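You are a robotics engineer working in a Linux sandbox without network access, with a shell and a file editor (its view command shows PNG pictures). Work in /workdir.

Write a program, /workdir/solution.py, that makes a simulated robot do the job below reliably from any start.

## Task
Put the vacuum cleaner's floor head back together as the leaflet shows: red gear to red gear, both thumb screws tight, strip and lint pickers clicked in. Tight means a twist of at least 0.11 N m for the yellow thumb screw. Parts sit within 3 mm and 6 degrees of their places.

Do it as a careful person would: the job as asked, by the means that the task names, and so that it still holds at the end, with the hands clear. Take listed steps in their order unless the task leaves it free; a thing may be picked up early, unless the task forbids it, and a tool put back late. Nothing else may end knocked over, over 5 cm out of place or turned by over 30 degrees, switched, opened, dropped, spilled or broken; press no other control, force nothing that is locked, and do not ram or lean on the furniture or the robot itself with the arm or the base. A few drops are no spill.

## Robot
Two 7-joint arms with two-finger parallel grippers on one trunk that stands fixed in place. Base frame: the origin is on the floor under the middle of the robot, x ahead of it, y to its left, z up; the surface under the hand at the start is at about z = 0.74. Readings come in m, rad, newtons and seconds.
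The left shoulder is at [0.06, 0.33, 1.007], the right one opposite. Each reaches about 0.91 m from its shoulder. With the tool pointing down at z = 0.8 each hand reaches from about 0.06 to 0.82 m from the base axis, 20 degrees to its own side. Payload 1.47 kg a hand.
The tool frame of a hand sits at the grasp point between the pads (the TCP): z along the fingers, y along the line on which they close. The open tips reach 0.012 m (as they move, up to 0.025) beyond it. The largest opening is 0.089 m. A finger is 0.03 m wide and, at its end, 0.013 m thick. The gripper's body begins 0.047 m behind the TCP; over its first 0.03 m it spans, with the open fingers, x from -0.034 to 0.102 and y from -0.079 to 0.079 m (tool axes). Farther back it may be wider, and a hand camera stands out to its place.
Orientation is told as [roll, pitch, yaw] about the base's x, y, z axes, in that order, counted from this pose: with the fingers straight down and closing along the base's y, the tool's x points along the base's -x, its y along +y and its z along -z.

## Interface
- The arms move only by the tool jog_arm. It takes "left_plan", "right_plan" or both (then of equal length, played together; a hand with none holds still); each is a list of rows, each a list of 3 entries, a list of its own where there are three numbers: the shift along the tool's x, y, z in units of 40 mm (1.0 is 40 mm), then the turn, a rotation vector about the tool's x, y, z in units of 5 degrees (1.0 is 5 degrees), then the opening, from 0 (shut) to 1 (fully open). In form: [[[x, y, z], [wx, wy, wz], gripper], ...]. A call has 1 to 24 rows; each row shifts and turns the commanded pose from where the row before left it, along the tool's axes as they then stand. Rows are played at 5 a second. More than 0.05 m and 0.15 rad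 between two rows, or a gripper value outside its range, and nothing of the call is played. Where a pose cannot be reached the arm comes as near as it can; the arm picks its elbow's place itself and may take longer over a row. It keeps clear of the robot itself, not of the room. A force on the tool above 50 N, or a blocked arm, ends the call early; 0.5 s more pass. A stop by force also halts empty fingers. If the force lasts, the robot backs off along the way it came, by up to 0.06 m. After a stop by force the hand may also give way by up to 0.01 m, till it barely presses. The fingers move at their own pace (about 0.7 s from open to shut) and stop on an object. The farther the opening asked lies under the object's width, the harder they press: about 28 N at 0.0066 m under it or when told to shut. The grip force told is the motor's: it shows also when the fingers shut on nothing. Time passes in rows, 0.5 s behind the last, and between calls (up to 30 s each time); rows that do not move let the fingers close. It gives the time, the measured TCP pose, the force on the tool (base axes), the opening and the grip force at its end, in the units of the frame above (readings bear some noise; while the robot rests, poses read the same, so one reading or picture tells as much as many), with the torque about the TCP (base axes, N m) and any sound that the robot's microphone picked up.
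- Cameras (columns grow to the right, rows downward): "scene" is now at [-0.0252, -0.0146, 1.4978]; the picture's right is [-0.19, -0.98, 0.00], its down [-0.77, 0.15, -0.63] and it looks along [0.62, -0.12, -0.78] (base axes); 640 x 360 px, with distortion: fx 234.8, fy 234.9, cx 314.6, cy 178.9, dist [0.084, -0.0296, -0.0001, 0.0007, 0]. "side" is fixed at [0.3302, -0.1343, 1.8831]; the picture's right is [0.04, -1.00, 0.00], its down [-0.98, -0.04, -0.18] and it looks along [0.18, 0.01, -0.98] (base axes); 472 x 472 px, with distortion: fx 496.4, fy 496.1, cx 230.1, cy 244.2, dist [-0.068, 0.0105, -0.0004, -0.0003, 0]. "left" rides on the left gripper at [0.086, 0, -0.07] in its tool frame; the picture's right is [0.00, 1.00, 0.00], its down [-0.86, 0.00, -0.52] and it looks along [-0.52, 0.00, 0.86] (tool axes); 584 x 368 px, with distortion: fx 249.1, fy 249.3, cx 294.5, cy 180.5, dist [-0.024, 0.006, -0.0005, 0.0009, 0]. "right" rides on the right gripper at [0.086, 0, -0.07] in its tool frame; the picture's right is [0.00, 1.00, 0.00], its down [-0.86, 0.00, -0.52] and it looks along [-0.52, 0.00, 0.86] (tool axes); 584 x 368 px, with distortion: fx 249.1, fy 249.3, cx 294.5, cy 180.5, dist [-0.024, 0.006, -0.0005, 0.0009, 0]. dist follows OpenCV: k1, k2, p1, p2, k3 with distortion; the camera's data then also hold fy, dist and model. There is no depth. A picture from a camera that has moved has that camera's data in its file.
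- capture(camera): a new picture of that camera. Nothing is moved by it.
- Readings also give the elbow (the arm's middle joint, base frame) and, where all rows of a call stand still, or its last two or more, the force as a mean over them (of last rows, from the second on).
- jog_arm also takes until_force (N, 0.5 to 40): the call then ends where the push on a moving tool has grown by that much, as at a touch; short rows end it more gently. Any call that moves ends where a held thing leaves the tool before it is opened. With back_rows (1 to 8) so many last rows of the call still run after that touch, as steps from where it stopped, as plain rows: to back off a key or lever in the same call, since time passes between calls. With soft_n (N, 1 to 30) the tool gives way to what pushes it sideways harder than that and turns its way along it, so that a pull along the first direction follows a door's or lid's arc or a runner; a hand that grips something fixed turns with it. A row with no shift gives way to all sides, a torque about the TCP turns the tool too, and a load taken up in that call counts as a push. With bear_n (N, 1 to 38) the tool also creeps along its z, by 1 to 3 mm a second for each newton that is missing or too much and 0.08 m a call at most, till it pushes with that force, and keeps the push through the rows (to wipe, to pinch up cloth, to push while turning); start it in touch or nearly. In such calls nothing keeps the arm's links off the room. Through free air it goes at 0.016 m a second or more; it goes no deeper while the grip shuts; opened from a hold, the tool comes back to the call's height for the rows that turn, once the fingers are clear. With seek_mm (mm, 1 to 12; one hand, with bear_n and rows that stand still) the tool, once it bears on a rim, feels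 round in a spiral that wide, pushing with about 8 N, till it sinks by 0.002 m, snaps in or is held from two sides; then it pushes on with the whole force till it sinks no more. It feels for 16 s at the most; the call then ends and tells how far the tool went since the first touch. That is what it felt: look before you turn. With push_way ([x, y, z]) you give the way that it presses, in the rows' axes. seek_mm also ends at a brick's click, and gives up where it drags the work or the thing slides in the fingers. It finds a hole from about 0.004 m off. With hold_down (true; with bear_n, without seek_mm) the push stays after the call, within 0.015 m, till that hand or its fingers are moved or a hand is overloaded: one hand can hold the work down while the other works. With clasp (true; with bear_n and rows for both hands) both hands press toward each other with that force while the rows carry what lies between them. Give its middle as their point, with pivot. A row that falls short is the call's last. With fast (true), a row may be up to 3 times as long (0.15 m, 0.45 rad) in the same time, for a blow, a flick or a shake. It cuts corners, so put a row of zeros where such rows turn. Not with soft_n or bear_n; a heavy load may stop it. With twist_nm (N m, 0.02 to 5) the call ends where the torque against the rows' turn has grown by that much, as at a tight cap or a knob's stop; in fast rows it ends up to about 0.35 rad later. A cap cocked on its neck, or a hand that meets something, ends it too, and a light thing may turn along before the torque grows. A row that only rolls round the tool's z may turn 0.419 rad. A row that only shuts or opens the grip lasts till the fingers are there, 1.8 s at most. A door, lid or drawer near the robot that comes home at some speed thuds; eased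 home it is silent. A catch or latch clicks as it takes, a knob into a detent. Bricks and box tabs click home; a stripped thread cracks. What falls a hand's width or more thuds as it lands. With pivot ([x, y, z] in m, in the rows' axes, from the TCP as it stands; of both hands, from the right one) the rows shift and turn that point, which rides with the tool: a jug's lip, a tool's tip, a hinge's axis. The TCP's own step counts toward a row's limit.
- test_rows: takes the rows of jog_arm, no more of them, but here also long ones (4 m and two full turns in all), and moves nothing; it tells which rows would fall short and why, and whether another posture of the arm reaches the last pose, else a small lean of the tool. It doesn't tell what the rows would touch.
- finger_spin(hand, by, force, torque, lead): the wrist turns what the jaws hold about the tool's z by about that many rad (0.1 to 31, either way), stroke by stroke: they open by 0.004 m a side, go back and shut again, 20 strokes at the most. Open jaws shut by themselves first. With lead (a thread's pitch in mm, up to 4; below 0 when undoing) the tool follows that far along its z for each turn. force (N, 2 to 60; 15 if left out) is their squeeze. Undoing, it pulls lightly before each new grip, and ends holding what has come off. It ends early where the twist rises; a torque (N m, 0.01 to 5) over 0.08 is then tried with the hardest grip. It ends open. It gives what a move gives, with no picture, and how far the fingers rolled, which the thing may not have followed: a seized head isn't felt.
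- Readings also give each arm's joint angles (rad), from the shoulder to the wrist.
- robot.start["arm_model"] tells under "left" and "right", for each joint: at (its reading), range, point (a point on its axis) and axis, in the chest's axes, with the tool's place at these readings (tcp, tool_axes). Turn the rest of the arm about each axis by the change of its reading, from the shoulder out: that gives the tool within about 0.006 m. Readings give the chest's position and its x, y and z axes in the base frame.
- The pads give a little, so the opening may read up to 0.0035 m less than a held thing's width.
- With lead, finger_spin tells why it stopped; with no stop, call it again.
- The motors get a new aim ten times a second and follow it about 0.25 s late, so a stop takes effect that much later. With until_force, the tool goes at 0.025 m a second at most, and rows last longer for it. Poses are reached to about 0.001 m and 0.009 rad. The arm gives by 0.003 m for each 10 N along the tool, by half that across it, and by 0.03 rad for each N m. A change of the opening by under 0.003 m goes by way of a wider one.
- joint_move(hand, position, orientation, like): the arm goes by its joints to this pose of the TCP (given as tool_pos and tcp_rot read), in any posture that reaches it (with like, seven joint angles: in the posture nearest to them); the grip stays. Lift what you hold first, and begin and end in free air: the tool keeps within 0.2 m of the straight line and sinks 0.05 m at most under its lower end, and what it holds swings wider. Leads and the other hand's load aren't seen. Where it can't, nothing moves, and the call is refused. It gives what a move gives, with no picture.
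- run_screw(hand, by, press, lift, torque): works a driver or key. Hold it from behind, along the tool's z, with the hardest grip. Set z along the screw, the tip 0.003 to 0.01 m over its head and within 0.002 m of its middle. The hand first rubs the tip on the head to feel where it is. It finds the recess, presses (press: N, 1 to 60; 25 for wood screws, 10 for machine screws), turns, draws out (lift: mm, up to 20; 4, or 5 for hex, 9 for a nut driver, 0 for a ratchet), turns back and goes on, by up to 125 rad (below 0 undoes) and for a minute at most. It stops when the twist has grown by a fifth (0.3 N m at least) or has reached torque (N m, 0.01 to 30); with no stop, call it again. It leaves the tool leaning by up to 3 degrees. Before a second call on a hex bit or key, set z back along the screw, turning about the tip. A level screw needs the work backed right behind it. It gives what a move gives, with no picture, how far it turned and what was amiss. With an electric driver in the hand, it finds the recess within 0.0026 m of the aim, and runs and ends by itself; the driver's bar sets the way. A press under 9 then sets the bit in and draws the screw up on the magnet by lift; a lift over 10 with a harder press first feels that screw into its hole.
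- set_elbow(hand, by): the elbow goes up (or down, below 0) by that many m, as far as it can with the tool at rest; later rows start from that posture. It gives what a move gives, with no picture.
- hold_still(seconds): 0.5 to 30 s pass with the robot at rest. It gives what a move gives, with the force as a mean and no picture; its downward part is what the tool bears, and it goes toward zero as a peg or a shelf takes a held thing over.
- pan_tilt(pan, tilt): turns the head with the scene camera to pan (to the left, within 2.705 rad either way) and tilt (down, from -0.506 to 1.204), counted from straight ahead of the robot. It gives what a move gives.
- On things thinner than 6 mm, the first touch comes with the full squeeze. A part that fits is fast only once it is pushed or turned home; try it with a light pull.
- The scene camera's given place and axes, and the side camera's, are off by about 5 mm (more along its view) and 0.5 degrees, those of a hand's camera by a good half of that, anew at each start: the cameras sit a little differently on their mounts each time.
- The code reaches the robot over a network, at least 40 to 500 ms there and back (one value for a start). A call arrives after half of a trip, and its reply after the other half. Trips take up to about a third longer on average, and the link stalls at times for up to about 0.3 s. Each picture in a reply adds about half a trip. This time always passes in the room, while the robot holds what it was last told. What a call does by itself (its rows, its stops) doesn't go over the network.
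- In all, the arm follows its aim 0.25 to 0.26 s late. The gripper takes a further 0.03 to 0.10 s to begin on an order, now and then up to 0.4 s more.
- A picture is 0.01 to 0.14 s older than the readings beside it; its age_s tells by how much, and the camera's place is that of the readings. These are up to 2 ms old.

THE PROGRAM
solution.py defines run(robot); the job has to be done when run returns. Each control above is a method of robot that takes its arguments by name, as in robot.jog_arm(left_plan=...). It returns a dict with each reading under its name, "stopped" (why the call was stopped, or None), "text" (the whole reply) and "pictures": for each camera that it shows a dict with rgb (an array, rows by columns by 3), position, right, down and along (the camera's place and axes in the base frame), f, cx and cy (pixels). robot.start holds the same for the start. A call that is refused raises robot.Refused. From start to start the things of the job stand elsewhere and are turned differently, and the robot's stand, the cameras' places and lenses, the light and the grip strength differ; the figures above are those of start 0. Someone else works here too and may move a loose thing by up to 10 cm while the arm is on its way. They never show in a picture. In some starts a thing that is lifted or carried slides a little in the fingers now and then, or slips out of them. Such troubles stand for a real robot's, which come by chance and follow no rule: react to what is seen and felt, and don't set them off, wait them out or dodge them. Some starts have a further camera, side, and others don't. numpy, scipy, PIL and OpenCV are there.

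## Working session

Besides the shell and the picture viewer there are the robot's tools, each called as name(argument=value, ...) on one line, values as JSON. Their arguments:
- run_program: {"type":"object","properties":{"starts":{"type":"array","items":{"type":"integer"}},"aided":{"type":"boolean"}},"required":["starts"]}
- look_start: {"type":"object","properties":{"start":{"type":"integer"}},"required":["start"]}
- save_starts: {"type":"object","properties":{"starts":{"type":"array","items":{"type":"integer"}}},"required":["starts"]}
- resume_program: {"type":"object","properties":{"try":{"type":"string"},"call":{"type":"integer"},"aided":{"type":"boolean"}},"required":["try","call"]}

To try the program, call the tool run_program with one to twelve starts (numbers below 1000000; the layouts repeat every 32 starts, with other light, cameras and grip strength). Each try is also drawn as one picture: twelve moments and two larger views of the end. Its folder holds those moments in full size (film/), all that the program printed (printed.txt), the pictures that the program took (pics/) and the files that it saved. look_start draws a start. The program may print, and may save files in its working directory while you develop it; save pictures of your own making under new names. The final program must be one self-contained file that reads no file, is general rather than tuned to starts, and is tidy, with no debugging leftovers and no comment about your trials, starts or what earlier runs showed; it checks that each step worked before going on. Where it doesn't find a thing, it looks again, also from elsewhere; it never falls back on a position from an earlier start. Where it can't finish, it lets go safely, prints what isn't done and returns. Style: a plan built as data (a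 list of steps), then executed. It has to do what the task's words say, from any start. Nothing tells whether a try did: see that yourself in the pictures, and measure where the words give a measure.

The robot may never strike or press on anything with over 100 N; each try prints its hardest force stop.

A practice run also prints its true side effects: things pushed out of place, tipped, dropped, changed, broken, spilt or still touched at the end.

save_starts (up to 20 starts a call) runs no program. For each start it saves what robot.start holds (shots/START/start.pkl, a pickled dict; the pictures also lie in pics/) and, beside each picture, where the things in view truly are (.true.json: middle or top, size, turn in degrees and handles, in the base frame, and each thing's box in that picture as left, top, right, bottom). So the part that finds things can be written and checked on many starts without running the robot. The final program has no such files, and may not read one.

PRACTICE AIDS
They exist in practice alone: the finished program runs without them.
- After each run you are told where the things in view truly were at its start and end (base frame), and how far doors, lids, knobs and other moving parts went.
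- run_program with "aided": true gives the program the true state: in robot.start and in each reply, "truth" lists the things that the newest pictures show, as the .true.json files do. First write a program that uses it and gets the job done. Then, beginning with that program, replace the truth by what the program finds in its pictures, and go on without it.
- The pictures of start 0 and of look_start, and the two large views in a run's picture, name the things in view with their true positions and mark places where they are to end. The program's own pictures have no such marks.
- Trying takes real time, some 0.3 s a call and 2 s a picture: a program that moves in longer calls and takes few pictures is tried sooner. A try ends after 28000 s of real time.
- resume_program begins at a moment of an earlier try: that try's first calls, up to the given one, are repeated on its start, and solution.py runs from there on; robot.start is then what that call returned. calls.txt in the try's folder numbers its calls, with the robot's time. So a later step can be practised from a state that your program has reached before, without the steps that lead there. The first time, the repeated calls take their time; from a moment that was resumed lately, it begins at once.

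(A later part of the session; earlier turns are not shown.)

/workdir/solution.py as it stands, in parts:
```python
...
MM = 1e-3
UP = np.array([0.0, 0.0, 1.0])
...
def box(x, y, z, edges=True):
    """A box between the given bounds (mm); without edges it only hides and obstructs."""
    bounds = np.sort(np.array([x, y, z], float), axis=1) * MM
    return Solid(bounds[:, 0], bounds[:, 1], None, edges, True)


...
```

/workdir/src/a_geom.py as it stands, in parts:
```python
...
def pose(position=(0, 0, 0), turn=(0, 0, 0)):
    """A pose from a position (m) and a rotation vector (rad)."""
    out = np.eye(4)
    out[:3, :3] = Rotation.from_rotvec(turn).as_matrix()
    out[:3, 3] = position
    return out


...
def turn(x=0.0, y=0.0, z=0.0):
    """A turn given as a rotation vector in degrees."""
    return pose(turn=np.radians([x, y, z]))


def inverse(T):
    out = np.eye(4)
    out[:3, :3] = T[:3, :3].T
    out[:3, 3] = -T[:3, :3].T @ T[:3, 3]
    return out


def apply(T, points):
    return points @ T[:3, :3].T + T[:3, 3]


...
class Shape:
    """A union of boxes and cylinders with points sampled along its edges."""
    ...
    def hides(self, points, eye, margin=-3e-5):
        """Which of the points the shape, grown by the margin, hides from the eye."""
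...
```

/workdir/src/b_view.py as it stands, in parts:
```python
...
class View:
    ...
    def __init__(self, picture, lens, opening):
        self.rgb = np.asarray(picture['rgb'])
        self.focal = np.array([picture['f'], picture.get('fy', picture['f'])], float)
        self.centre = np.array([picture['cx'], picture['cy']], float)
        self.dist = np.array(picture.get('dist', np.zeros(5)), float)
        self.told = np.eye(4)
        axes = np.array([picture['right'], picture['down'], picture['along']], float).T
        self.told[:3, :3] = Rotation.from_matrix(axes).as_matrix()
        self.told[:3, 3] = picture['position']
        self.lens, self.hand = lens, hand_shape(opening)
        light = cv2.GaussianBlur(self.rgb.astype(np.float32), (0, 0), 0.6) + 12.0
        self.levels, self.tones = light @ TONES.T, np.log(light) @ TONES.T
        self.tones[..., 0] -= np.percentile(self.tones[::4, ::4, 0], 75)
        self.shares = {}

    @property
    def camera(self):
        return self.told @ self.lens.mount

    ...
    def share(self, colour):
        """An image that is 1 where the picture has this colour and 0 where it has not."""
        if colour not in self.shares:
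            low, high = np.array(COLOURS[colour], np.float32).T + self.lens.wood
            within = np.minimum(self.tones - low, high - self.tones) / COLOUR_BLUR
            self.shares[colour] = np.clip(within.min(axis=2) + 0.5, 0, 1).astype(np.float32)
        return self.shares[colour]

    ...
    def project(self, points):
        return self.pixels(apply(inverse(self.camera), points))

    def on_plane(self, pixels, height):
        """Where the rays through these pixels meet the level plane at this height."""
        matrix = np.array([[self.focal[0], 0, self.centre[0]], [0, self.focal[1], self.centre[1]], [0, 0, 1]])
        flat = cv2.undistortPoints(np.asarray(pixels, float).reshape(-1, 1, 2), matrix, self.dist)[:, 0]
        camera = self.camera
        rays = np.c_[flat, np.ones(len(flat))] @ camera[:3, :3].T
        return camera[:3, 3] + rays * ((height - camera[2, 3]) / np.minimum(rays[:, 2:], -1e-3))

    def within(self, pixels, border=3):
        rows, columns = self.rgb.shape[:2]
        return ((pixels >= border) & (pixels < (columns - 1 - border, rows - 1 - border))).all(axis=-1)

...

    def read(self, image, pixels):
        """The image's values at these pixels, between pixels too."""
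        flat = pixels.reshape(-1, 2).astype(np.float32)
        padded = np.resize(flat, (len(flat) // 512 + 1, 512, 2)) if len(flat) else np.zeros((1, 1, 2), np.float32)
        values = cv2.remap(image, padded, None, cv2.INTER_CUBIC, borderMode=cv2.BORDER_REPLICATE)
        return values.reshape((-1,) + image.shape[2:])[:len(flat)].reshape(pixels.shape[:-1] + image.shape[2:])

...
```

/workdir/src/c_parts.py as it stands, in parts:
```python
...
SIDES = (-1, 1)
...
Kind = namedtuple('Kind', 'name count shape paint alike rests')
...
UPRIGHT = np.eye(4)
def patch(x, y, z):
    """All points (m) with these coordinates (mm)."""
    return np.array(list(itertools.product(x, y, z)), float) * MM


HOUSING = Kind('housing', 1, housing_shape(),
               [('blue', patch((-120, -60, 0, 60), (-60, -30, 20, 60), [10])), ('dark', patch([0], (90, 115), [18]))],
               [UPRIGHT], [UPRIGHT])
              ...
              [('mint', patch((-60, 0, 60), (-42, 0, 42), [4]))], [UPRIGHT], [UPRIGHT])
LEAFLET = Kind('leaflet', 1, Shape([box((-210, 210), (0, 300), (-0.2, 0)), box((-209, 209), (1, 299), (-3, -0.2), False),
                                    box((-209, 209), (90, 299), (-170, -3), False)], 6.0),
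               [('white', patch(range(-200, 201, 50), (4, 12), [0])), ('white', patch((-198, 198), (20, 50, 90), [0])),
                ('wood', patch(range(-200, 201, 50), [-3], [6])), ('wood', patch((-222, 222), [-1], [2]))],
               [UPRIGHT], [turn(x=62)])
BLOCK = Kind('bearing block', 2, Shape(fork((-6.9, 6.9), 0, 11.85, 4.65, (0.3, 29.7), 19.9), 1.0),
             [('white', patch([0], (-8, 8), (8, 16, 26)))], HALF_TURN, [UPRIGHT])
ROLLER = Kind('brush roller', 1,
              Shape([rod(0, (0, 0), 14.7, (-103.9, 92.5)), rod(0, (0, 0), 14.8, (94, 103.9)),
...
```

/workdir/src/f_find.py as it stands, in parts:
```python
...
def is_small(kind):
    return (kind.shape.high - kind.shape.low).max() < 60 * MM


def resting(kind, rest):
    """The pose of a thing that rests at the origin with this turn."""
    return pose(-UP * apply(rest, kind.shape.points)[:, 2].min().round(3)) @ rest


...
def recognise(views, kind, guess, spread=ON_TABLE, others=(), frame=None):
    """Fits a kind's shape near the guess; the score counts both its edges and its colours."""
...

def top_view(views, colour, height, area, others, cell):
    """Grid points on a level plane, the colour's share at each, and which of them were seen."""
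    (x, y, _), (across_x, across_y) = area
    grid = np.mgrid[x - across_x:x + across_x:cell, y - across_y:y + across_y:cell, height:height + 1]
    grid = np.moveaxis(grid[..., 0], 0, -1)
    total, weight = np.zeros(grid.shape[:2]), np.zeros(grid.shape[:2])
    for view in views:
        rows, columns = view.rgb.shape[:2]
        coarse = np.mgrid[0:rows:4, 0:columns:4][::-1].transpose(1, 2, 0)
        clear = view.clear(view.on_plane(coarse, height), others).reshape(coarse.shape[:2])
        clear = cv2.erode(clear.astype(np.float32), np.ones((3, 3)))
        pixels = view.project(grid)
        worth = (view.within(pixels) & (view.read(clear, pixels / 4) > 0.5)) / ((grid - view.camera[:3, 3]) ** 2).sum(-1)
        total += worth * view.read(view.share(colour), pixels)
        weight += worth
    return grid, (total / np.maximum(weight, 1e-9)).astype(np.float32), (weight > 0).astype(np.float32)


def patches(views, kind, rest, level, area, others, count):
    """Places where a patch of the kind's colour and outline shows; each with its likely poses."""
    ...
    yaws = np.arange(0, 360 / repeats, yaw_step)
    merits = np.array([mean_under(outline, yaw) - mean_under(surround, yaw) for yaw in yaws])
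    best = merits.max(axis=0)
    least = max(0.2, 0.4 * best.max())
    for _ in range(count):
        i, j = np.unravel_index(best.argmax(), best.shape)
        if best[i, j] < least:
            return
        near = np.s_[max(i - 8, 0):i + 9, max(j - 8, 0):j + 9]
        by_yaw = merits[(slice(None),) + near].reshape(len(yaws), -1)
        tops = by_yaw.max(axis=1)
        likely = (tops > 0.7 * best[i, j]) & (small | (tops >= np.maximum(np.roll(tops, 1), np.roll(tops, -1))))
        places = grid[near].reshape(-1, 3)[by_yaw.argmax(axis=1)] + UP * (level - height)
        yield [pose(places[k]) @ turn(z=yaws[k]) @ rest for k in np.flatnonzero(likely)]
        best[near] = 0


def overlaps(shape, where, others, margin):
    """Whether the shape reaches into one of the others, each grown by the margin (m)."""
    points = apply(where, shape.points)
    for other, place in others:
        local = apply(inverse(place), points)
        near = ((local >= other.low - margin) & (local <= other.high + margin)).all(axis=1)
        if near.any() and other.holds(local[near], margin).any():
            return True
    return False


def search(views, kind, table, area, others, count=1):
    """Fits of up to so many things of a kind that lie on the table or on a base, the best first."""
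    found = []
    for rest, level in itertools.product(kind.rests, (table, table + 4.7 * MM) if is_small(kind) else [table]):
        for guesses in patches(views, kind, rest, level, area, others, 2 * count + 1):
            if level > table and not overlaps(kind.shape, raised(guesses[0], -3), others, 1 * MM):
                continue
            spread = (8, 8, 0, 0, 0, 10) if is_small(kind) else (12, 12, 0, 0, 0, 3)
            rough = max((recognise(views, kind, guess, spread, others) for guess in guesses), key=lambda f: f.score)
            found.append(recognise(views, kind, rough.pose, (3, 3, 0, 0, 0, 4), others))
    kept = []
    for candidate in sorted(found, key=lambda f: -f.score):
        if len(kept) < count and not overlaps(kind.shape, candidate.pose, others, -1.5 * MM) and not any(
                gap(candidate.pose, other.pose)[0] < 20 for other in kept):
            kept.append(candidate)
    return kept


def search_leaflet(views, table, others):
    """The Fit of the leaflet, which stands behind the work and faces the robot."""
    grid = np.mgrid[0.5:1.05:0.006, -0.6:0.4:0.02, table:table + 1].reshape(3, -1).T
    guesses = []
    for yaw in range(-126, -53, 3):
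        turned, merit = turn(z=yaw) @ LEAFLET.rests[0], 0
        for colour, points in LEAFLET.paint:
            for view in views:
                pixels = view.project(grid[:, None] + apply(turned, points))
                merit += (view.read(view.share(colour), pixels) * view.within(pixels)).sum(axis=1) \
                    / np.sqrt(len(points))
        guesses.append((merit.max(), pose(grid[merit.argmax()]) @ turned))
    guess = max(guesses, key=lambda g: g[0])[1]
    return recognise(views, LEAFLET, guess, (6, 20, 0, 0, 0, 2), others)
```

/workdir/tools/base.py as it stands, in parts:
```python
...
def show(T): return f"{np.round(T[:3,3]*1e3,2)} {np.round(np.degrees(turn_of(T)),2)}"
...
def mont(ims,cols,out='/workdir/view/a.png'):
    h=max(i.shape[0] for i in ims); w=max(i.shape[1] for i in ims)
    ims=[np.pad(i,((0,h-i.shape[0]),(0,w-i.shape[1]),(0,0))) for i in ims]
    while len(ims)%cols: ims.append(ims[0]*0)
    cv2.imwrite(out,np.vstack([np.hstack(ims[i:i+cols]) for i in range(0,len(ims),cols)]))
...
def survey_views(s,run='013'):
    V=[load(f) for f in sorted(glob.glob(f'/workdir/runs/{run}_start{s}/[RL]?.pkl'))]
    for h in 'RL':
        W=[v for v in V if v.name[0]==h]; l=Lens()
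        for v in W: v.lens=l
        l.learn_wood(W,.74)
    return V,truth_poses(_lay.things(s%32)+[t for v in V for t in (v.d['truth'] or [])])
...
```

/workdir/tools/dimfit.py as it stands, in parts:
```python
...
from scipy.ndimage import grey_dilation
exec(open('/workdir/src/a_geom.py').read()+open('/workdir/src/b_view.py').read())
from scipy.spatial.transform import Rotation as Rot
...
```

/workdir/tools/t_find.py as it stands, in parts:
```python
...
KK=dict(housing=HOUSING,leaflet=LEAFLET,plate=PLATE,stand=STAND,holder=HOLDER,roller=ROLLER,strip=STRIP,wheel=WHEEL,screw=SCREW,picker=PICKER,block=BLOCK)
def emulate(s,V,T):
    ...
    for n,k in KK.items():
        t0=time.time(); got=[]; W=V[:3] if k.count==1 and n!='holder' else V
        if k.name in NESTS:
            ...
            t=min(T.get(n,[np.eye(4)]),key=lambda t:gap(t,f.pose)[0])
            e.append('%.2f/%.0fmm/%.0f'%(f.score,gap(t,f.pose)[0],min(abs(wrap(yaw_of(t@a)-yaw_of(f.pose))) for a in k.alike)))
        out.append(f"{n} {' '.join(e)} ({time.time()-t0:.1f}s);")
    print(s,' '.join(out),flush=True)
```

```bash
cd /workdir && export OMP_NUM_THREADS=1 OPENBLAS_NUM_THREADS=1; cat > tools/t.py <<'E'
sys_argv=[]
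import sys; sys.argv=sys.argv[:1]
exec(open('/workdir/tools/t_find.py').read())
s=0
V,T=survey_views(s); emulate(s,V,T)
L=search_leaflet(V[:3],.74,[]); print(show(L.pose),L.score,show(T['leaflet'][0]))
for n in('plate','holder'):
  k=KK[n]; print(n,show(T[n][0]),recognise(V,k,T[n][0]).score)
  for g in patches(V,k,UPRIGHT,.74,WORK_AREA,[(LEAFLET.shape,L.pose)],3):
    for x in g: f=recognise(V,k,x,(12,12,0,0,0,3)); print('  ',show(x),'->',show(f.pose),f.score)
E
python3 tools/t.py
```

```text
[612.72 162.02 740.  ] [ 53.06 -39.29 -65.39] 0.05511750297311543 [ 864.5 -184.   740. ] [  0.   0. -90.]
plate [ 590. -524.  740.] [  -0.   -0. -166.] 0.6934896152048267
   [ 590. -525.  740.] [  -0.   -0. -165.] -> [ 590.35 -524.31  740.  ] [  -0.     -0.   -165.64] 0.6932195419872698
   [ 605. -580.  740.] [ 0.  0. 15.] -> [ 604.19 -578.39  740.  ] [ 0.    0.   14.34] 0.261006446410654
   [ 590. -540.  740.] [  -0.   -0. -175.] -> [ 591.3  -531.01  740.  ] [  -0.     -0.   -171.04] 0.28615349223358083
   [ 590. -540.  740.] [  -0.   -0. -160.] -> [ 590.34 -524.41  740.  ] [  -0.     -0.   -165.55] 0.648313953463514
   [ 585. -575.  740.] [ 0.  0. 10.] -> [ 584.93 -583.3   740.  ] [ 0.   0.  14.3] 0.21948930081025192
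   [ 585. -525.  740.] [  -0.   -0. -165.] -> [ 590.35 -524.31  740.  ] [  -0.     -0.   -165.64] 0.693182588692474
holder [677. 119. 740.] [  0.   0. -90.] 0.619561173844949
   [ 770. -220.  740.] [0. 0. 0.] -> [ 769.56 -220.83  740.  ] [ 0.    0.   -1.55] 0.14302933138859436
   [ 750. -200.  740.] [ 0.  0. 90.] -> [ 751.86 -203.74  740.  ] [ 0.    0.   86.72] 0.26758626864590984
   [ 730. -215.  740.] [  0.   0. 140.] -> [ 731.84 -212.35  740.  ] [  0.     0.   140.22] 0.09605315871329431
   [ 770. -220.  740.] [  0.   0. 180.] -> [ 768.77 -222.3   740.  ] [  0.     0.   176.89] 0.17664713167992185
   [ 750. -200.  740.] [ -0.  -0. -90.] -> [ 754.77 -204.04  740.  ] [ -0.    -0.   -93.38] 0.30235649143019244
   [ 730. -215.  740.] [  0.   0. -40.] -> [ 732.56 -217.5   740.  ] [  0.     0.   -39.96] 0.12028919447561542
   [735. -20. 740.] [0. 0. 5.] -> [747.73 -13.53 740.  ] [0.   0.   5.27] 0.06341299773847149
   [745. -20. 740.] [ 0.  0. 30.] -> [751.78 -32.4  740.  ] [ 0.    0.   31.67] 0.03987280222146745
   [730. -60. 740.] [ 0.  0. 80.] -> [737.47 -62.78 740.  ] [ 0.   0.  79.5] 0.1012903432131755
   [750. -75. 740.] [ 0.  0. 95.] -> [756.95 -64.3  740.  ] [ 0.    0.   90.86] 0.1971248288699325
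   [735. -20. 740.] [  0.   0. 125.] -> [731.16 -10.62 740.  ] [  0.     0.   128.45] 0.07422950059768584
   [730. -20. 740.] [  0.   0. 150.] -> [740.29 -31.6  740.  ] [  0.     0.   150.97] 0.07694940461141514
   [735. -20. 740.] [  -0.   -0. -175.] -> [732.14 -14.64 740.  ] [  -0.     -0.   -173.94] 0.06294692759307603
   [745. -20. 740.] [  -0.   -0. -150.] -> [750.79 -22.34 740.  ] [  -0.    -0.  -149.6] 0.05874684819443793
   [730. -60. 740.] [  -0.   -0. -100.] -> [738.2  -58.93 740.  ] [ -0.    -0.   -99.89] 0.10823469042940531
   [750. -75. 740.] [  0.   0. -85.] -> [756.93 -64.42 740.  ] [  0.     0.   -89.14] 0.2640397470638596
   [735. -20. 740.] [  0.   0. -55.] -> [741.26 -17.81 740.  ] [  0.     0.   -55.39] 0.06750555526551508
   [730. -20. 740.] [  0.   0. -30.] -> [740.14 -30.51 740.  ] [  0.     0.   -29.45] 0.06540691408986865
   [735. -20. 740.] [0. 0. 5.] -> [747.73 -13.53 740.  ] [0.   0.   5.27] 0.06341299773847149
   [745. -15. 740.] [ 0.  0. 30.] -> [739.34  -4.82 740.  ] [ 0.    0.   30.04] 0.07195916858949111
   [730. -55. 740.] [ 0.  0. 75.] -> [736.82 -56.14 740.  ] [ 0.    0.   78.01] 0.10762700617739754
   [750. -55. 740.] [ 0.  0. 95.] -> [756.98 -63.57 740.  ] [ 0.    0.   90.87] 0.19571548428929691
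   [735. -20. 740.] [  0.   0. 125.] -> [731.16 -10.62 740.  ] [  0.     0.   128.45] 0.07422950059768584
   [725. -15. 740.] [  0.   0. 150.] -> [725.67 -14.41 740.  ] [  0.     0.   149.15] 0.08714644438056009
   [735. -20. 740.] [  -0.   -0. -175.] -> [732.14 -14.64 740.  ] [  -0.     -0.   -173.94] 0.06294692759307603
   [745. -15. 740.] [  -0.   -0. -150.] -> [739.64  -4.77 740.  ] [  -0.     -0.   -149.42] 0.09555993157264754
   [730. -55. 740.] [  -0.   -0. -105.] -> [740.67 -65.5  740.  ] [  -0.     -0.   -105.74] 0.15067676893487209
   [750. -55. 740.] [  0.   0. -85.] -> [761.17 -64.07 740.  ] [ -0.    -0.   -91.37] 0.3250677638866632
   [735. -20. 740.] [  0.   0. -55.] -> [741.26 -17.81 740.  ] [  0.     0.   -55.39] 0.06750555526551508
   [725. -15. 740.] [  0.   0. -30.] -> [723.02 -13.47 740.  ] [  0.     0.   -30.87] 0.09456492135471274
```

```bash
cd /workdir && export OMP_NUM_THREADS=1 OPENBLAS_NUM_THREADS=1; python3 - <<'E'
s=open('src/f_find.py').read()
old=s[s.index("        near = np.s_["):s.index("def overlaps")]
new='''        near = np.s_[max(i - 5, 0):i + 6, max(j - 5, 0):j + 6]
        by_yaw = merits[(slice(None),) + near].reshape(len(yaws), -1)
        tops = by_yaw.max(axis=1)
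        peaks = (tops > 0.7 * best[i, j]) & (small | (tops == grey_dilation(tops, 7, mode='wrap')))
        places = grid[near].reshape(-1, 3)[by_yaw.argmax(axis=1)] + UP * (level - height)
        yield [pose(places[k]) @ turn(z=yaws[k]) @ rest for k in np.flatnonzero(peaks)]
        best[np.linalg.norm(grid - grid[i, j], axis=-1) < (20 * MM if small else 90 * MM)] = 0


'''
s=s.replace(old,new)
old=s[s.index("        turned, merit ="):s.index("        guesses.append")]
new='''        turned, merit = turn(z=yaw) @ LEAFLET.rests[0], np.ones(len(grid))
        for colour, points in LEAFLET.paint:
            likely, total, count = merit > 0.2 * merit.max(), 0.5, 2.0
            for view in views:
                pixels = view.project(grid[likely, None] + apply(turned, points))
                total += (view.read(view.share(colour), pixels) * view.within(pixels)).sum(axis=1)
                count += view.within(pixels).sum(axis=1)
            merit[~likely] = 0
            merit[likely] *= total / count
'''
s=s.replace(old,new)
open('src/f_find.py','w').write(s)
E
(python3 tools/t_find.py 0 1 2 3 4 5 > view/f1.txt 2>&1 & python3 tools/t_find.py 6 7 8 9 10 11 > view/f2.txt 2>&1; wait); cat view/f1.txt view/f2.txt
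```

```text
0 housing 0.74/0mm/0 0.33/110mm/0 (4.1s); leaflet 0.00/236mm/0 (2.6s); plate  (1.5s); stand 0.40/68mm/2 0.24/15mm/173 (2.9s); holder 0.62/0mm/0 (2.6s); [nest 0.29] roller 0.36/783mm/87 0.19/655mm/177 (3.0s); [nest 0.49] strip 0.49/67mm/0 (0.1s); [nest 0.69 0.63] wheel 0.69/1mm/0 0.63/0mm/1 (0.4s); [nest 0.00 0.00] screw 0.79/0mm/3 0.78/1mm/4 (2.1s); picker 0.69/0mm/1 0.59/0mm/0 0.52/443mm/18 (6.3s); block 0.64/0mm/0 0.48/541mm/62 0.42/585mm/4 (8.3s);
emulated [ 0.8  0.9 -3.1 -0.3 -0.2 -0.3 -1.3  1.2  3.6 -0.2 -0.3 -0.5] 0.6454553926004386
1 housing 0.76/0mm/0 0.22/86mm/0 (8.8s); leaflet 0.82/1mm/0 (4.1s); plate  (2.4s); stand 0.59/1mm/1 0.45/112mm/0 (5.8s); holder 0.55/0mm/0 0.29/978mm/0 (3.8s); [nest 0.54] roller 0.54/0mm/1 (0.5s); [nest 0.57] strip 0.57/2mm/0 (0.1s); [nest 0.63 0.61] wheel 0.63/0mm/0 0.61/0mm/0 (0.4s); [nest 0.00 0.00] screw 0.83/1mm/6 0.72/0mm/2 (3.3s); picker 0.75/0mm/0 0.60/6mm/0 (4.2s); block 0.25/967mm/30 0.20/544mm/49 0.18/353mm/52 (9.1s);
emulated [ 0.6  0.2 -3.7 -0.   0.1 -0.3 -1.6  4.4 -0.9 -0.3 -0.1  0. ] 0.6730284906532991
2 housing 0.71/0mm/0 0.32/85mm/0 (4.9s); leaflet 0.00/179mm/1 (2.6s); plate 0.10/430mm/58 (2.6s); stand 0.46/1mm/0 0.28/84mm/0 (3.9s); holder 0.58/0mm/0 (2.9s); [nest 0.63] roller 0.63/1mm/0 (0.2s); [nest 0.61] strip 0.61/0mm/1 (0.1s); [nest 0.77 0.61] wheel 0.77/0mm/0 0.61/0mm/1 (0.3s); [nest 0.00 0.00] screw 0.76/0mm/3 0.76/0mm/1 (2.6s); picker 0.69/0mm/1 0.62/1mm/1 0.32/441mm/32 (4.5s); block 0.44/10mm/0 0.33/465mm/60 0.33/311mm/10 (9.3s);
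/workdir/src/a_geom.py:164: RuntimeWarning: divide by zero encountered in divide
  unit = (points - middle) / (half + margin)
emulated [ 1.1 -0.  -3.2  0.1  0.2  0.3 -0.5  1.1  1.9  0.  -0.   0.3] 0.6698483253501369
3 housing 0.51/0mm/0 0.28/61mm/0 (4.5s); leaflet 0.00/225mm/2 (2.6s); plate 0.13/490mm/120 0.06/508mm/135 (3.5s); stand 0.28/20mm/10 0.22/55mm/16 (3.6s); holder 0.61/0mm/0 (3.2s); [nest 0.23] roller 0.39/465mm/88 0.29/781mm/87 (3.7s); [nest 0.09] strip 0.41/641mm/2 0.00/117mm/6 (2.1s); [nest 0.69 0.61] wheel 0.69/1mm/1 0.61/1mm/1 (0.4s); [nest 0.00 0.00] screw 0.76/0mm/4 0.73/0mm/9 (3.0s); picker 0.70/0mm/0 0.63/0mm/1 0.55/428mm/61 (7.5s); block 0.20/502mm/88 0.18/314mm/82 (16.2s);
emulated [-2.6 -1.1  1.4  0.1  0.  -0.2  0.8 -1.   1.8 -0.2  0.2 -0.2] 0.6721736810499432
4 housing 0.75/0mm/0 0.30/63mm/0 (3.8s); leaflet 0.76/17mm/0 (2.7s); plate  (2.0s); stand 0.60/0mm/1 0.36/135mm/89 (4.1s); holder 0.62/0mm/0 (3.4s); [nest 0.59] roller 0.59/1mm/0 (0.2s); [nest 0.64] strip 0.64/3mm/0 (0.1s); [nest 0.66 0.61] wheel 0.66/1mm/1 0.61/1mm/1 (0.5s); [nest 0.00 0.00] screw 0.73/1mm/2 0.72/1mm/1 (3.0s); picker 0.78/1mm/0 0.77/0mm/1 (6.5s); block 0.62/1mm/1 0.41/399mm/61 0.37/532mm/27 (10.5s);
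emulated [-2.   0.5 -1.   0.1 -0.  -0.3 -0.8  1.7 -0.5  0.1  0.1 -0.1] 0.6491466895724876
5 housing 0.69/0mm/0 0.30/67mm/0 (3.9s); leaflet 0.00/170mm/0 (2.5s); plate  (1.2s); stand 0.55/1mm/0 0.28/67mm/0 (2.9s); holder 0.60/0mm/0 (2.1s); [nest 0.62] roller 0.62/1mm/0 (0.1s); [nest 0.53] strip 0.53/1mm/0 (0.0s); [nest 0.74 0.55] wheel 0.74/1mm/0 0.55/0mm/1 (0.2s); [nest 0.00 0.00] screw 0.73/0mm/2 0.68/0mm/7 (2.4s); picker 0.53/1mm/0 0.52/1mm/0 0.17/412mm/8 (3.9s); block 0.54/0mm/1 0.46/0mm/1 0.31/486mm/9 (11.0s);
/workdir/src/a_geom.py:164: RuntimeWarning: divide by zero encountered in divide
  unit = (points - middle) / (half + margin)
emulated [-1.1 -1.4  0.7  0.1  0.2  0.   2.4  1.6 -3.3  0.   0.1  0.1] 0.6415740527626549
6 housing 0.70/0mm/0 0.26/63mm/180 (3.2s); leaflet 0.00/47mm/3 (1.8s); plate 0.13/399mm/75 0.04/435mm/94 (2.2s); stand 0.34/130mm/90 0.31/23mm/12 (2.5s); holder 0.53/0mm/0 0.16/359mm/179 (3.4s); [nest 0.03] roller 0.45/450mm/93 0.28/804mm/177 (3.5s); [nest 0.03] strip 0.40/65mm/1 0.39/659mm/3 (1.6s); [nest 0.62 0.52] wheel 0.62/0mm/1 0.52/1mm/0 (0.4s); [nest 0.17 0.00] screw 0.69/0mm/5 0.56/2mm/6 (2.3s); picker 0.61/1mm/1 0.58/1mm/2 0.47/347mm/36 (4.3s); block 0.61/1mm/0 0.22/379mm/66 0.21/336mm/66 (11.5s);
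emulated [-0.4  1.3  0.2 -0.2  0.3 -0.2 -2.   0.1 -1.7  0.1 -0.2 -0. ] 0.7066676873936246
7 housing 0.59/0mm/0 0.24/175mm/180 (4.3s); leaflet 0.00/242mm/20 (3.4s); plate 0.08/470mm/118 (2.8s); stand 0.79/1mm/0 0.51/78mm/180 (4.5s); holder 0.63/0mm/1 (3.3s); [nest 0.10] roller 0.47/10mm/0 0.26/608mm/1 (4.2s); [nest 0.72] strip 0.72/6mm/1 (0.1s); [nest 0.77 0.61] wheel 0.77/1mm/0 0.61/1mm/1 (0.4s); [nest 0.00 0.00] screw 0.82/1mm/3 0.73/0mm/8 (3.2s); picker 0.65/0mm/0 0.56/1mm/0 0.38/475mm/34 (5.5s); block 0.69/1mm/0 0.52/563mm/54 0.28/567mm/65 (15.6s);
emulated [ 3.3 -2.1  0.8 -0.1 -0.2 -0.1 -0.9  0.6 -3.3 -0.4  0.1  0. ] 0.7086759334855677
8 housing 0.75/0mm/0 0.34/88mm/0 (5.3s); leaflet 0.00/180mm/2 (2.8s); plate 0.14/429mm/132 0.10/905mm/138 (3.9s); stand 0.58/0mm/0 0.34/67mm/0 (4.0s); holder 0.63/0mm/0 (2.7s); [nest 0.57] roller 0.57/1mm/0 (0.1s); [nest 0.64] strip 0.64/0mm/0 (0.0s); [nest 0.68 0.62] wheel 0.68/1mm/1 0.62/1mm/0 (0.3s); [nest 0.00 0.00] screw 0.78/0mm/6 0.72/1mm/6 (2.4s); picker 0.58/1mm/0 0.53/1mm/2 0.30/333mm/71 (4.1s); block 0.58/1mm/1 0.23/469mm/72 0.18/334mm/47 (9.1s);
emulated [ 1.8  0.7 -4.1  0.4 -0.2 -0.1 -0.7  3.6 -2.8 -0.2  0.1 -0.1] 0.673535738016727
9 housing 0.66/0mm/0 0.15/67mm/0 (2.3s); leaflet 0.84/6mm/0 (2.8s); plate  (2.0s); stand 0.41/10mm/5 0.36/182mm/1 (4.4s); holder 0.59/0mm/0 (3.7s); [nest 0.40] roller 0.28/626mm/175 0.19/375mm/175 (4.3s); [nest 0.36] strip 0.34/313mm/5 0.05/631mm/5 (2.2s); [nest 0.64 0.49] wheel 0.64/0mm/0 0.49/1mm/1 (0.4s); [nest 0.00 0.00] screw 0.73/1mm/6 0.70/1mm/7 (2.9s); picker 0.71/0mm/0 0.61/358mm/77 0.61/0mm/0 (6.2s); block 0.29/600mm/20 0.27/652mm/75 0.27/981mm/54 (14.1s);
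emulated [ 1.1  1.5 -0.8 -0.1  0.   0.   4.8  1.8 -1.7  0.2  0.1  0. ] 0.6939100212487838
10 housing 0.56/0mm/0 0.30/68mm/0 (3.2s); leaflet 0.00/148mm/3 (2.7s); plate 0.05/922mm/98 0.04/864mm/109 (4.2s); stand 0.62/1mm/1 0.35/347mm/171 (4.1s); holder 0.60/0mm/0 (3.2s); [nest 0.50] roller 0.50/0mm/1 (0.2s); [nest 0.00] strip 0.51/432mm/87 0.39/735mm/3 (2.4s); [nest 0.68 0.63] wheel 0.68/1mm/1 0.63/1mm/0 (0.6s); [nest 0.00 0.00] screw 0.67/1mm/0 0.66/1mm/9 (2.9s); picker 0.66/1mm/0 0.65/1mm/0 0.47/382mm/73 (5.5s); block 0.74/1mm/0 0.66/1mm/0 0.39/567mm/51 (12.0s);
emulated [-2.4  1.6  4.3 -0.1  0.1  0.2  0.5  2.3 -4.5 -0.2  0.   0.3] 0.6886171373922599
11 housing 0.59/0mm/0 0.27/51mm/0 (4.7s); leaflet 0.00/251mm/2 (2.3s); plate 0.03/969mm/39 0.02/899mm/102 (4.2s); stand 0.29/81mm/179 0.23/17mm/11 (4.2s); holder 0.54/0mm/0 (3.6s); [nest 0.08] roller 0.42/26mm/1 0.36/49mm/179 (3.3s); [nest 0.02] strip 0.29/584mm/5 0.23/646mm/6 (2.0s); [nest 0.76 0.67] wheel 0.76/0mm/1 0.67/0mm/0 (0.3s); [nest 0.00 0.00] screw 0.71/0mm/8 0.51/0mm/5 (2.5s); picker 0.68/0mm/0 0.52/1mm/0 (4.3s); block 0.39/340mm/11 0.39/571mm/58 0.37/598mm/59 (9.5s);
```

```bash
cd /workdir && export OMP_NUM_THREADS=1 OPENBLAS_NUM_THREADS=1; sed -i "s/W=V\[:3\] if k.count==1 and n!='holder' else V/W=V[3:] if n in('housing','leaflet') else V/; s/out.append('\[nest .*/pass/; s/ ({time.time()-t0:.1f}s);/;/; s/e.append('%.2f\/%.0fmm\/%.0f'%(f.score,gap(t,f.pose)\[0\],min(abs(wrap(yaw_of(t@a)-yaw_of(f.pose))) for a in k.alike)))/d=gap(t,f.pose)[0]; y=min(abs(wrap(yaw_of(t@a)-yaw_of(f.pose))) for a in k.alike); e.append('%.2f'%f.score+('' if d<2.5 and (y<4 or n=='screw') else '!%.0f,%.0f'%(d,y)))/" tools/t_find.py; sed -i 's/unit = (points - middle) \/ (half + margin)/unit = (points - middle) \/ np.maximum(half + margin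, 1e-9)/' src/a_geom.py
cat > tools/both.sh <<'E'
#!/bin/bash
cd /workdir; export OMP_NUM_THREADS=1 OPENBLAS_NUM_THREADS=1
python3 $1 $2 > view/f1.txt 2>&1 & python3 $1 $3 > view/f2.txt 2>&1; wait; cat view/f1.txt view/f2.txt
E
chmod +x tools/both.sh; tools/both.sh tools/t_find.py "0 1 2 3 4 5" "6 7 8 9 10 11"
```

```text
0 housing 0.77 0.31!72,180; leaflet 0.71!109,0; plate 0.69 0.38!90,0; stand 0.59 0.34!75,1; holder 0.62; roller 0.75; strip 0.63; wheel 0.69 0.63; screw 0.79 0.78; picker 0.69 0.59; block 0.64 0.42!481,26 0.27!469,7;
1 housing 0.75 0.22!75,90; leaflet 0.45!109,0; plate 0.69 0.49!90,0; stand 0.57 0.29!74,0; holder 0.55 0.29!978,0; roller 0.72; strip 0.52!4,1; wheel 0.63 0.61; screw 0.83 0.72; picker 0.75 0.60!6,0; block 0.35!538,53 0.25!967,30 0.22!120,62;
2 housing 0.72 0.16!68,0; leaflet 0.90!7,0; plate 0.69 0.29!90,0; stand 0.60 0.28!344,2; holder 0.58; roller 0.74; strip 0.57; wheel 0.77 0.61; screw 0.76 0.76; picker 0.69 0.62; block 0.44!10,0 0.40!354,17 0.34!463,57;
3 housing 0.73 0.17!68,0; leaflet 0.38!214,5; plate 0.70 0.41!90,0; stand 0.56 0.30!67,1; holder 0.61; roller 0.78; strip 0.64; wheel 0.69 0.61; screw 0.76 0.73; picker 0.70 0.63 0.24!519,34; block 0.58 0.34!142,43 0.30!369,64;
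4 housing 0.72 0.22!71,180; leaflet 0.87!6,1; plate 0.76 0.45!90,0; stand 0.63 0.37!246,7; holder 0.62; roller 0.78; strip 0.71; wheel 0.66 0.61; screw 0.73 0.72; picker 0.78 0.77; block 0.62 0.62 0.26!359,57;
5 housing 0.74 0.27!57,180; leaflet 0.96!7,0; plate 0.64 0.38!62,0; stand 0.61 0.41!66,0; holder 0.60; roller 0.64; strip 0.53; wheel 0.74 0.55; screw 0.73 0.68; picker 0.53 0.52; block 0.54 0.30!667,33 0.30!486,8;
6 housing 0.69 0.18!71,180; leaflet 0.80!5,0; plate 0.72 0.31!90,0; stand 0.57 0.32!135,90; holder 0.53; roller 0.76; strip 0.66; wheel 0.62 0.52; screw 0.69 0.56; picker 0.61 0.58; block 0.61 0.35!440,29 0.28!200,33;
7 housing 0.79 0.17!68,0; leaflet 0.19!172,27; plate 0.71 0.29!91,0; stand 0.74 0.46!60,180; holder 0.63 0.28!933,174; roller 0.75 0.28!630,1; strip 0.65; wheel 0.77 0.61; screw 0.82 0.73; picker 0.65 0.56 0.32!470,64; block 0.69 0.37!521,86 0.36!526,46;
8 housing 0.76 0.17!68,0; leaflet 0.58!12,3; plate 0.70 0.36!90,0; stand 0.71 0.52!61,0; holder 0.63; roller 0.66; strip 0.59; wheel 0.68 0.62; screw 0.78 0.72; picker 0.58 0.53; block 0.47!9,2 0.43!225,42 0.41!362,66;
9 housing 0.76 0.20!63,0; leaflet 0.77!6,0; plate 0.73 0.27!70,0; stand 0.59 0.36!61,0; holder 0.59; roller 0.78; strip 0.71; wheel 0.64 0.49; screw 0.73 0.70; picker 0.71 0.61; block 0.36!989,56 0.31!527,50 0.29!600,20;
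10 housing 0.76 0.31!68,180; leaflet 0.81!7,0; plate 0.70 0.31!90,0; stand 0.68 0.39!356,9; holder 0.60; roller 0.77; strip 0.63; wheel 0.68 0.63; screw 0.67 0.66; picker 0.66 0.65; block 0.74 0.42!569,12 0.37!591,50;
11 housing 0.77 0.20!63,180; leaflet 0.27!180,24; plate 0.76 0.50!91,0; stand 0.53 0.22!193,173; holder 0.54; roller 0.83; strip 0.55; wheel 0.76 0.67; screw 0.71 0.51; picker 0.68 0.52 0.37!482,56; block 0.40!661,2 0.36!618,59 0.34!497,61;
```

```bash
cd /workdir && export OMP_NUM_THREADS=1 OPENBLAS_NUM_THREADS=1; cat > tools/t.py <<'E'
import sys; sys.argv=sys.argv[:1]
exec(open('/workdir/tools/t_find.py').read())
ims=[]
for s in (1,9,11,8):
    V,T=survey_views(s); emulate(s,V,T)
    oth=[(KK[n].shape,t@KK[n].rests[0]) for n in T if n!='block' for t in T[n]]
    print(s,[(show(t)[:16],'%.2f'%recognise(V,BLOCK,t,(3,3,0,0,0,4),oth).score) for t in T['block']],[show(g[0])[:16] for g in patches(V,BLOCK,UPRIGHT,.74,WORK_AREA,oth,5)])
    g,sh,seen=top_view(V,'white',.753,WORK_AREA,oth,2.5*MM)
    im=np.dstack([sh*255,sh*255,np.maximum(sh*255,(1-seen)*90)]).astype(np.uint8)
    for t in T['block']: cv2.circle(im,(int((t[1,3]-g[0,0,1])/.0025),int((t[0,3]-g[0,0,0])/.0025)),14,(0,255,0))
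    ims.append(cv2.resize(im,None,fx=1.4,fy=1.4))
mont(ims,2)
E
python3 tools/t.py
```

```text
1 [('[453. 266. 740.]', '0.61'), ('[652. 181. 740.]', '0.65')] ['[890. 535. 740.]', '[ 767.5 -340.   ', '[695.   67.5 740', '[590.  547.5 740', '[937.5 240.  740']
9 [('[545. 141. 740.]', '0.52'), ('[646. 211. 740.]', '0.60')] ['[ 960.  -752.5  ', '[ 737.5 -220.   ', '[750. -90. 740.]', '[ 745. -135.  74', '[ 297.5 -400.   ']
11 [('[699. 194. 740.]', '0.69'), ('[795.  45. 740.]', '0.72')] ['[ 857.5 -145.   ', '[ 845. -295.  74', '[ 642.5 -565.   ', '[ 857.5 -130.   ', '[ 855.  -177.5  ']
8 [('[475. 214. 740.]', '0.58'), ('[810.  55. 740.]', '0.58')] ['[ 825. -300.  74', '[ 825. -270.  74', '[817.5  55.  740', '[817.5  55.  740', '[475.  212.5 740']
```

View /workdir/view/a.png

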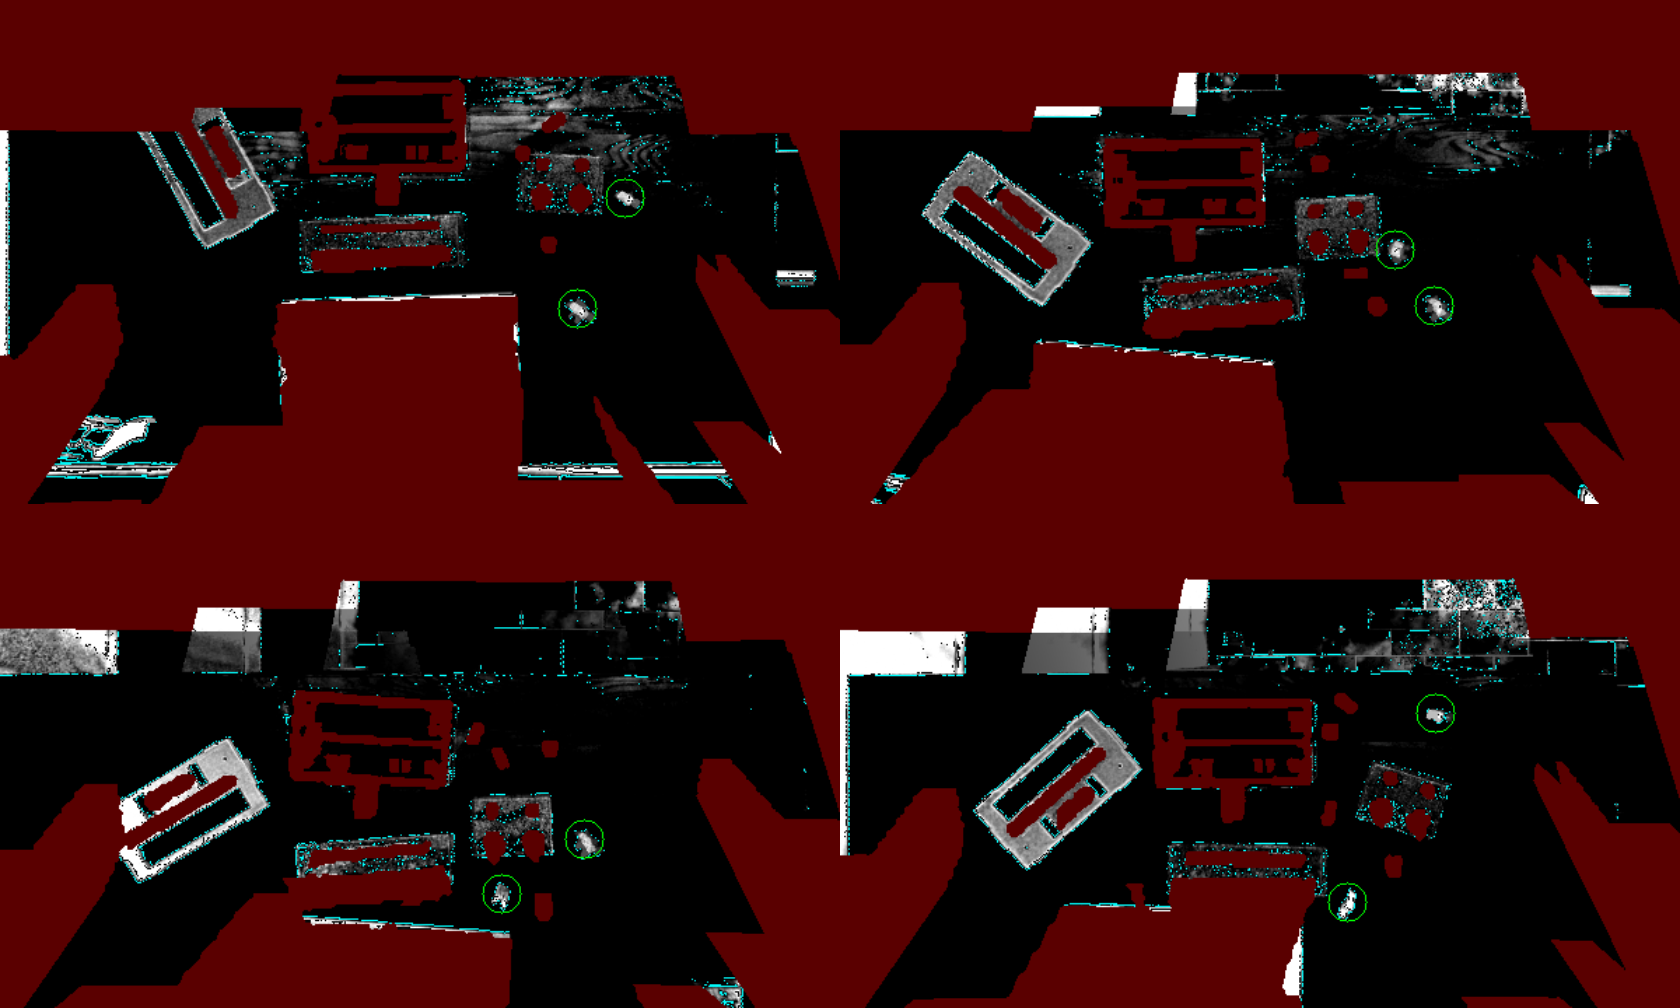

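```bash
cd /workdir && export OMP_NUM_THREADS=1 OPENBLAS_NUM_THREADS=1; python3 - <<'E'
s=open('src/f_find.py').read()
old=s[s.index("def top_view"):s.index("def overlaps")]
new='''def shares_at(views, colour, points, others=()):
    """The colour's share at points near one level, and how well each of the points was seen."""
    total, weight = np.zeros(points.shape[:-1]), np.zeros(points.shape[:-1])
    for view in views:
        pixels = view.project(points)
        seen = view.within(pixels) & (view.read(view.open_to(points[..., 2].min(), others), pixels / 4) > 0.5)
        worth = seen / ((points - view.camera[:3, 3]) ** 2).sum(axis=-1)
        total += worth * view.read(view.share(colour), pixels)
        weight += worth
    return total / np.maximum(weight, 1e-9), weight > 0


def level_grid(area, height, cell):
    (x, y, _), (across_x, across_y) = area
    grid = np.mgrid[x - across_x:x + across_x:cell, y - across_y:y + across_y:cell, height:height + 1]
    return np.moveaxis(grid[..., 0], 0, -1)


def patches(views, kind, rest, level, area, others, count):
    """Places where a patch of the kind's colour and outline shows; each with its likely poses."""
    shape, rest, small = kind.shape, resting(kind, rest), is_small(kind)
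    cell, yaw_step = (2.5 * MM, 20) if small else (5 * MM, 5)
    colour, points = kind.paint[0]
    above = apply(rest, points)[:, 2].mean()
    grid = level_grid(area, level + above, cell)
    share, seen = shares_at(views, colour, grid, others)
    share = np.where(seen, share - 0.4, 0).astype(np.float32)

    half = int(np.linalg.norm(shape.points, axis=1).max() / cell) + 7
    size, back = 2 * half + 1, inverse(rest)
    cells = np.mgrid[-half:half + 1, -half:half + 1, -1:0].reshape(3, -1).T * cell
    outline = shape.hides(apply(back, cells), apply(back, 100 * UP), 0.5 * MM).reshape(size, size).astype(np.float32)
    surround = cv2.dilate(outline, np.ones((11, 11))) - cv2.dilate(outline, np.ones((5, 5) if small else (3, 3)))
    pattern = outline / outline.sum() - surround / surround.sum()
    repeats = sum(abs((rest @ alike @ back)[2, 2] - 1) < 1e-6 for alike in kind.alike)
    yaws = np.arange(0, 360 / repeats, yaw_step)
    turned = (cv2.warpAffine(pattern, cv2.getRotationMatrix2D((half, half), yaw, 1), (size, size)) for yaw in yaws)
    merits = np.array([cv2.filter2D(share, -1, one, borderType=cv2.BORDER_CONSTANT) for one in turned])

    best = merits.max(axis=0)
    least = max(0.2, 0.4 * best.max())
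    for _ in range(count):
        i, j = np.unravel_index(best.argmax(), best.shape)
        if best[i, j] < least:
            return
        near = np.s_[max(i - 4, 0):i + 5, max(j - 4, 0):j + 5]
        by_yaw = merits[(slice(None),) + near].reshape(len(yaws), -1)
        tops = by_yaw.max(axis=1)
        peaks = (tops > 0.7 * best[i, j]) & (small | (tops == grey_dilation(tops, 7, mode='wrap')))
        places = grid[near].reshape(-1, 3)[by_yaw.argmax(axis=1)] - UP * above
        yield [pose(places[k]) @ turn(z=yaws[k]) @ rest for k in np.flatnonzero(peaks)]
        best[np.linalg.norm(grid - grid[i, j], axis=-1) < (20 * MM if small else 90 * MM)] = 0


'''
s=s.replace(old,new)
s=s.replace("(8, 8, 0, 0, 0, 10) if","(11, 11, 0, 0, 0, 10) if")
old=s[s.index("def search_leaflet"):]
new='''def search_leaflet(views, table, others):
    """The Fit of the leaflet, which stands behind the work and faces the robot."""
    grid = np.mgrid[0.5:1.05:0.005, -0.6:0.4:0.01, table:table + 1].reshape(3, -1).T
    guesses = []
    for yaw in range(-126, -53, 2):
        turned, merit = turn(z=yaw) @ LEAFLET.rests[0], np.ones(len(grid))
        for colour, points in LEAFLET.paint:
            likely = merit > 0.5 * merit.max()
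            share, seen = shares_at(views, colour, grid[likely, None] + apply(turned, points))
            merit[~likely] = 0
            merit[likely] *= (share.sum(axis=1) + 0.2) / (seen.sum(axis=1) + 1)
        guesses.append((merit.max(), pose(grid[merit.argmax()]) @ turned))
    guess = max(guesses, key=lambda g: g[0])[1]
    return recognise(views, LEAFLET, guess, (5, 10, 0, 0, 0, 2), others)
'''
s=s.replace(old,new)
open('src/f_find.py','w').write(s)
s=open('src/b_view.py').read()
s=s.replace('''    def read(self, image''','''    def open_to(self, height, others=()):
        """An image, a quarter as wide, that is 1 where nothing hides the plane at this height."""
        if others or self.past_hand is None:
            rows, columns = self.rgb.shape[:2]
            coarse = np.mgrid[0:rows:4, 0:columns:4][::-1].transpose(1, 2, 0)
            clear = self.clear(self.on_plane(coarse, height), others).reshape(coarse.shape[:2])
            clear = cv2.erode(clear.astype(np.float32), np.ones((3, 3)))
            if others:
                return clear
            self.past_hand = clear
        return self.past_hand

    def read(self, image''').replace("        self.shares = {}\n","        self.shares, self.past_hand = {}, None\n")
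open('src/b_view.py','w').write(s)
s=open('src/c_parts.py').read()
old=s[s.index("LEAFLET = "):s.index("BLOCK = ")]
s=s.replace(old,'''LEAFLET = Kind('leaflet', 1, Shape([box((-210, 210), (0, 300), (-0.2, 0)), box((-209, 209), (1, 299), (-3, -0.2), False),
                                    box((-209, 209), (90, 299), (-170, -3), False)], 6.0),
               [('white', patch((-190, 0, 190), [10], [0])), ('wood', patch(range(-200, 201, 50), [-3], [5])),
                ('white', patch(range(-200, 201, 50), [4], [0])),
                *(('white', patch([s * 200], (4, 20, 50, 90), [0])) for s in SIDES),
                *(('wood', patch((s * 220, s * 230), (0, 10), [0])) for s in SIDES)],
               [UPRIGHT], [turn(x=62)])
''').replace("(-60, -30, 20, 60), [10])","(-60, -30, 20, 60), [14])")
open('src/c_parts.py','w').write(s)
E
sed -i "s/if n in('housing','leaflet') else V/if n in('housing',) else V/; s/else '!%.0f,%.0f'%(d,y)/else '!%.0f,%.0f'%(d,y)+(str((inverse(t)@f.pose)[:2,3].round(3)) if n=='leaflet' else '')/" tools/t_find.py;  time tools/both.sh tools/t_find.py "0 1 2 3 4 5" "6 7 8 9 10 11" | sed 's/housing.*leaflet/leaflet/; s/plate.*picker/picker/'
```

```text
0 leaflet 0.48!13,5[-0.013  0.004]; picker 0.69 0.59; block 0.64 0.64 0.53!588,36;
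1 leaflet 0.60; picker 0.75 0.00!68,44; block 0.61 0.19!287,27 0.18!353,52;
2 leaflet 0.77!7,0[-0.002  0.007]; picker 0.69 0.62; block 0.73 0.72 0.31!311,9;
3 leaflet 0.93!5,0[-0.     0.005]; picker 0.69 0.63; block 0.59 0.58 0.37!136,2;
4 leaflet 0.87!6,1[0.001 0.006]; picker 0.78 0.77 0.00!210,44; block 0.62 0.62 0.32!699,32;
5 leaflet 0.89!7,0[-0.002  0.007]; picker 0.52 0.52; block 0.54 0.47 0.38!356,4;
6 leaflet 0.80!5,0[-0.001  0.005]; picker 0.61 0.58; block 0.67 0.61 0.25!808,53;
7 leaflet 0.51!15,1[0.002 0.015]; picker 0.65 0.56; block 0.69 0.40!911,64 0.30!987,46;
8 leaflet 0.61!7,1[0.001 0.007]; picker 0.58 0.53; block 0.58 0.58 0.27!358,66;
9 leaflet 0.59!5,1[-0.003  0.004]; picker 0.71 0.61; block 0.60 0.52 0.33!695,72;
10 leaflet 0.81!7,0[-0.003  0.007]; picker 0.66 0.65; block 0.74 0.66 0.29!656,32;
11 leaflet 0.25!185,20[-0.014  0.184]; picker 0.69 0.52 0.35!483,67; block 0.72 0.70 0.40!544,58;
real	3m49.160s
user	7m0.165s
sys	0m1.447s
```

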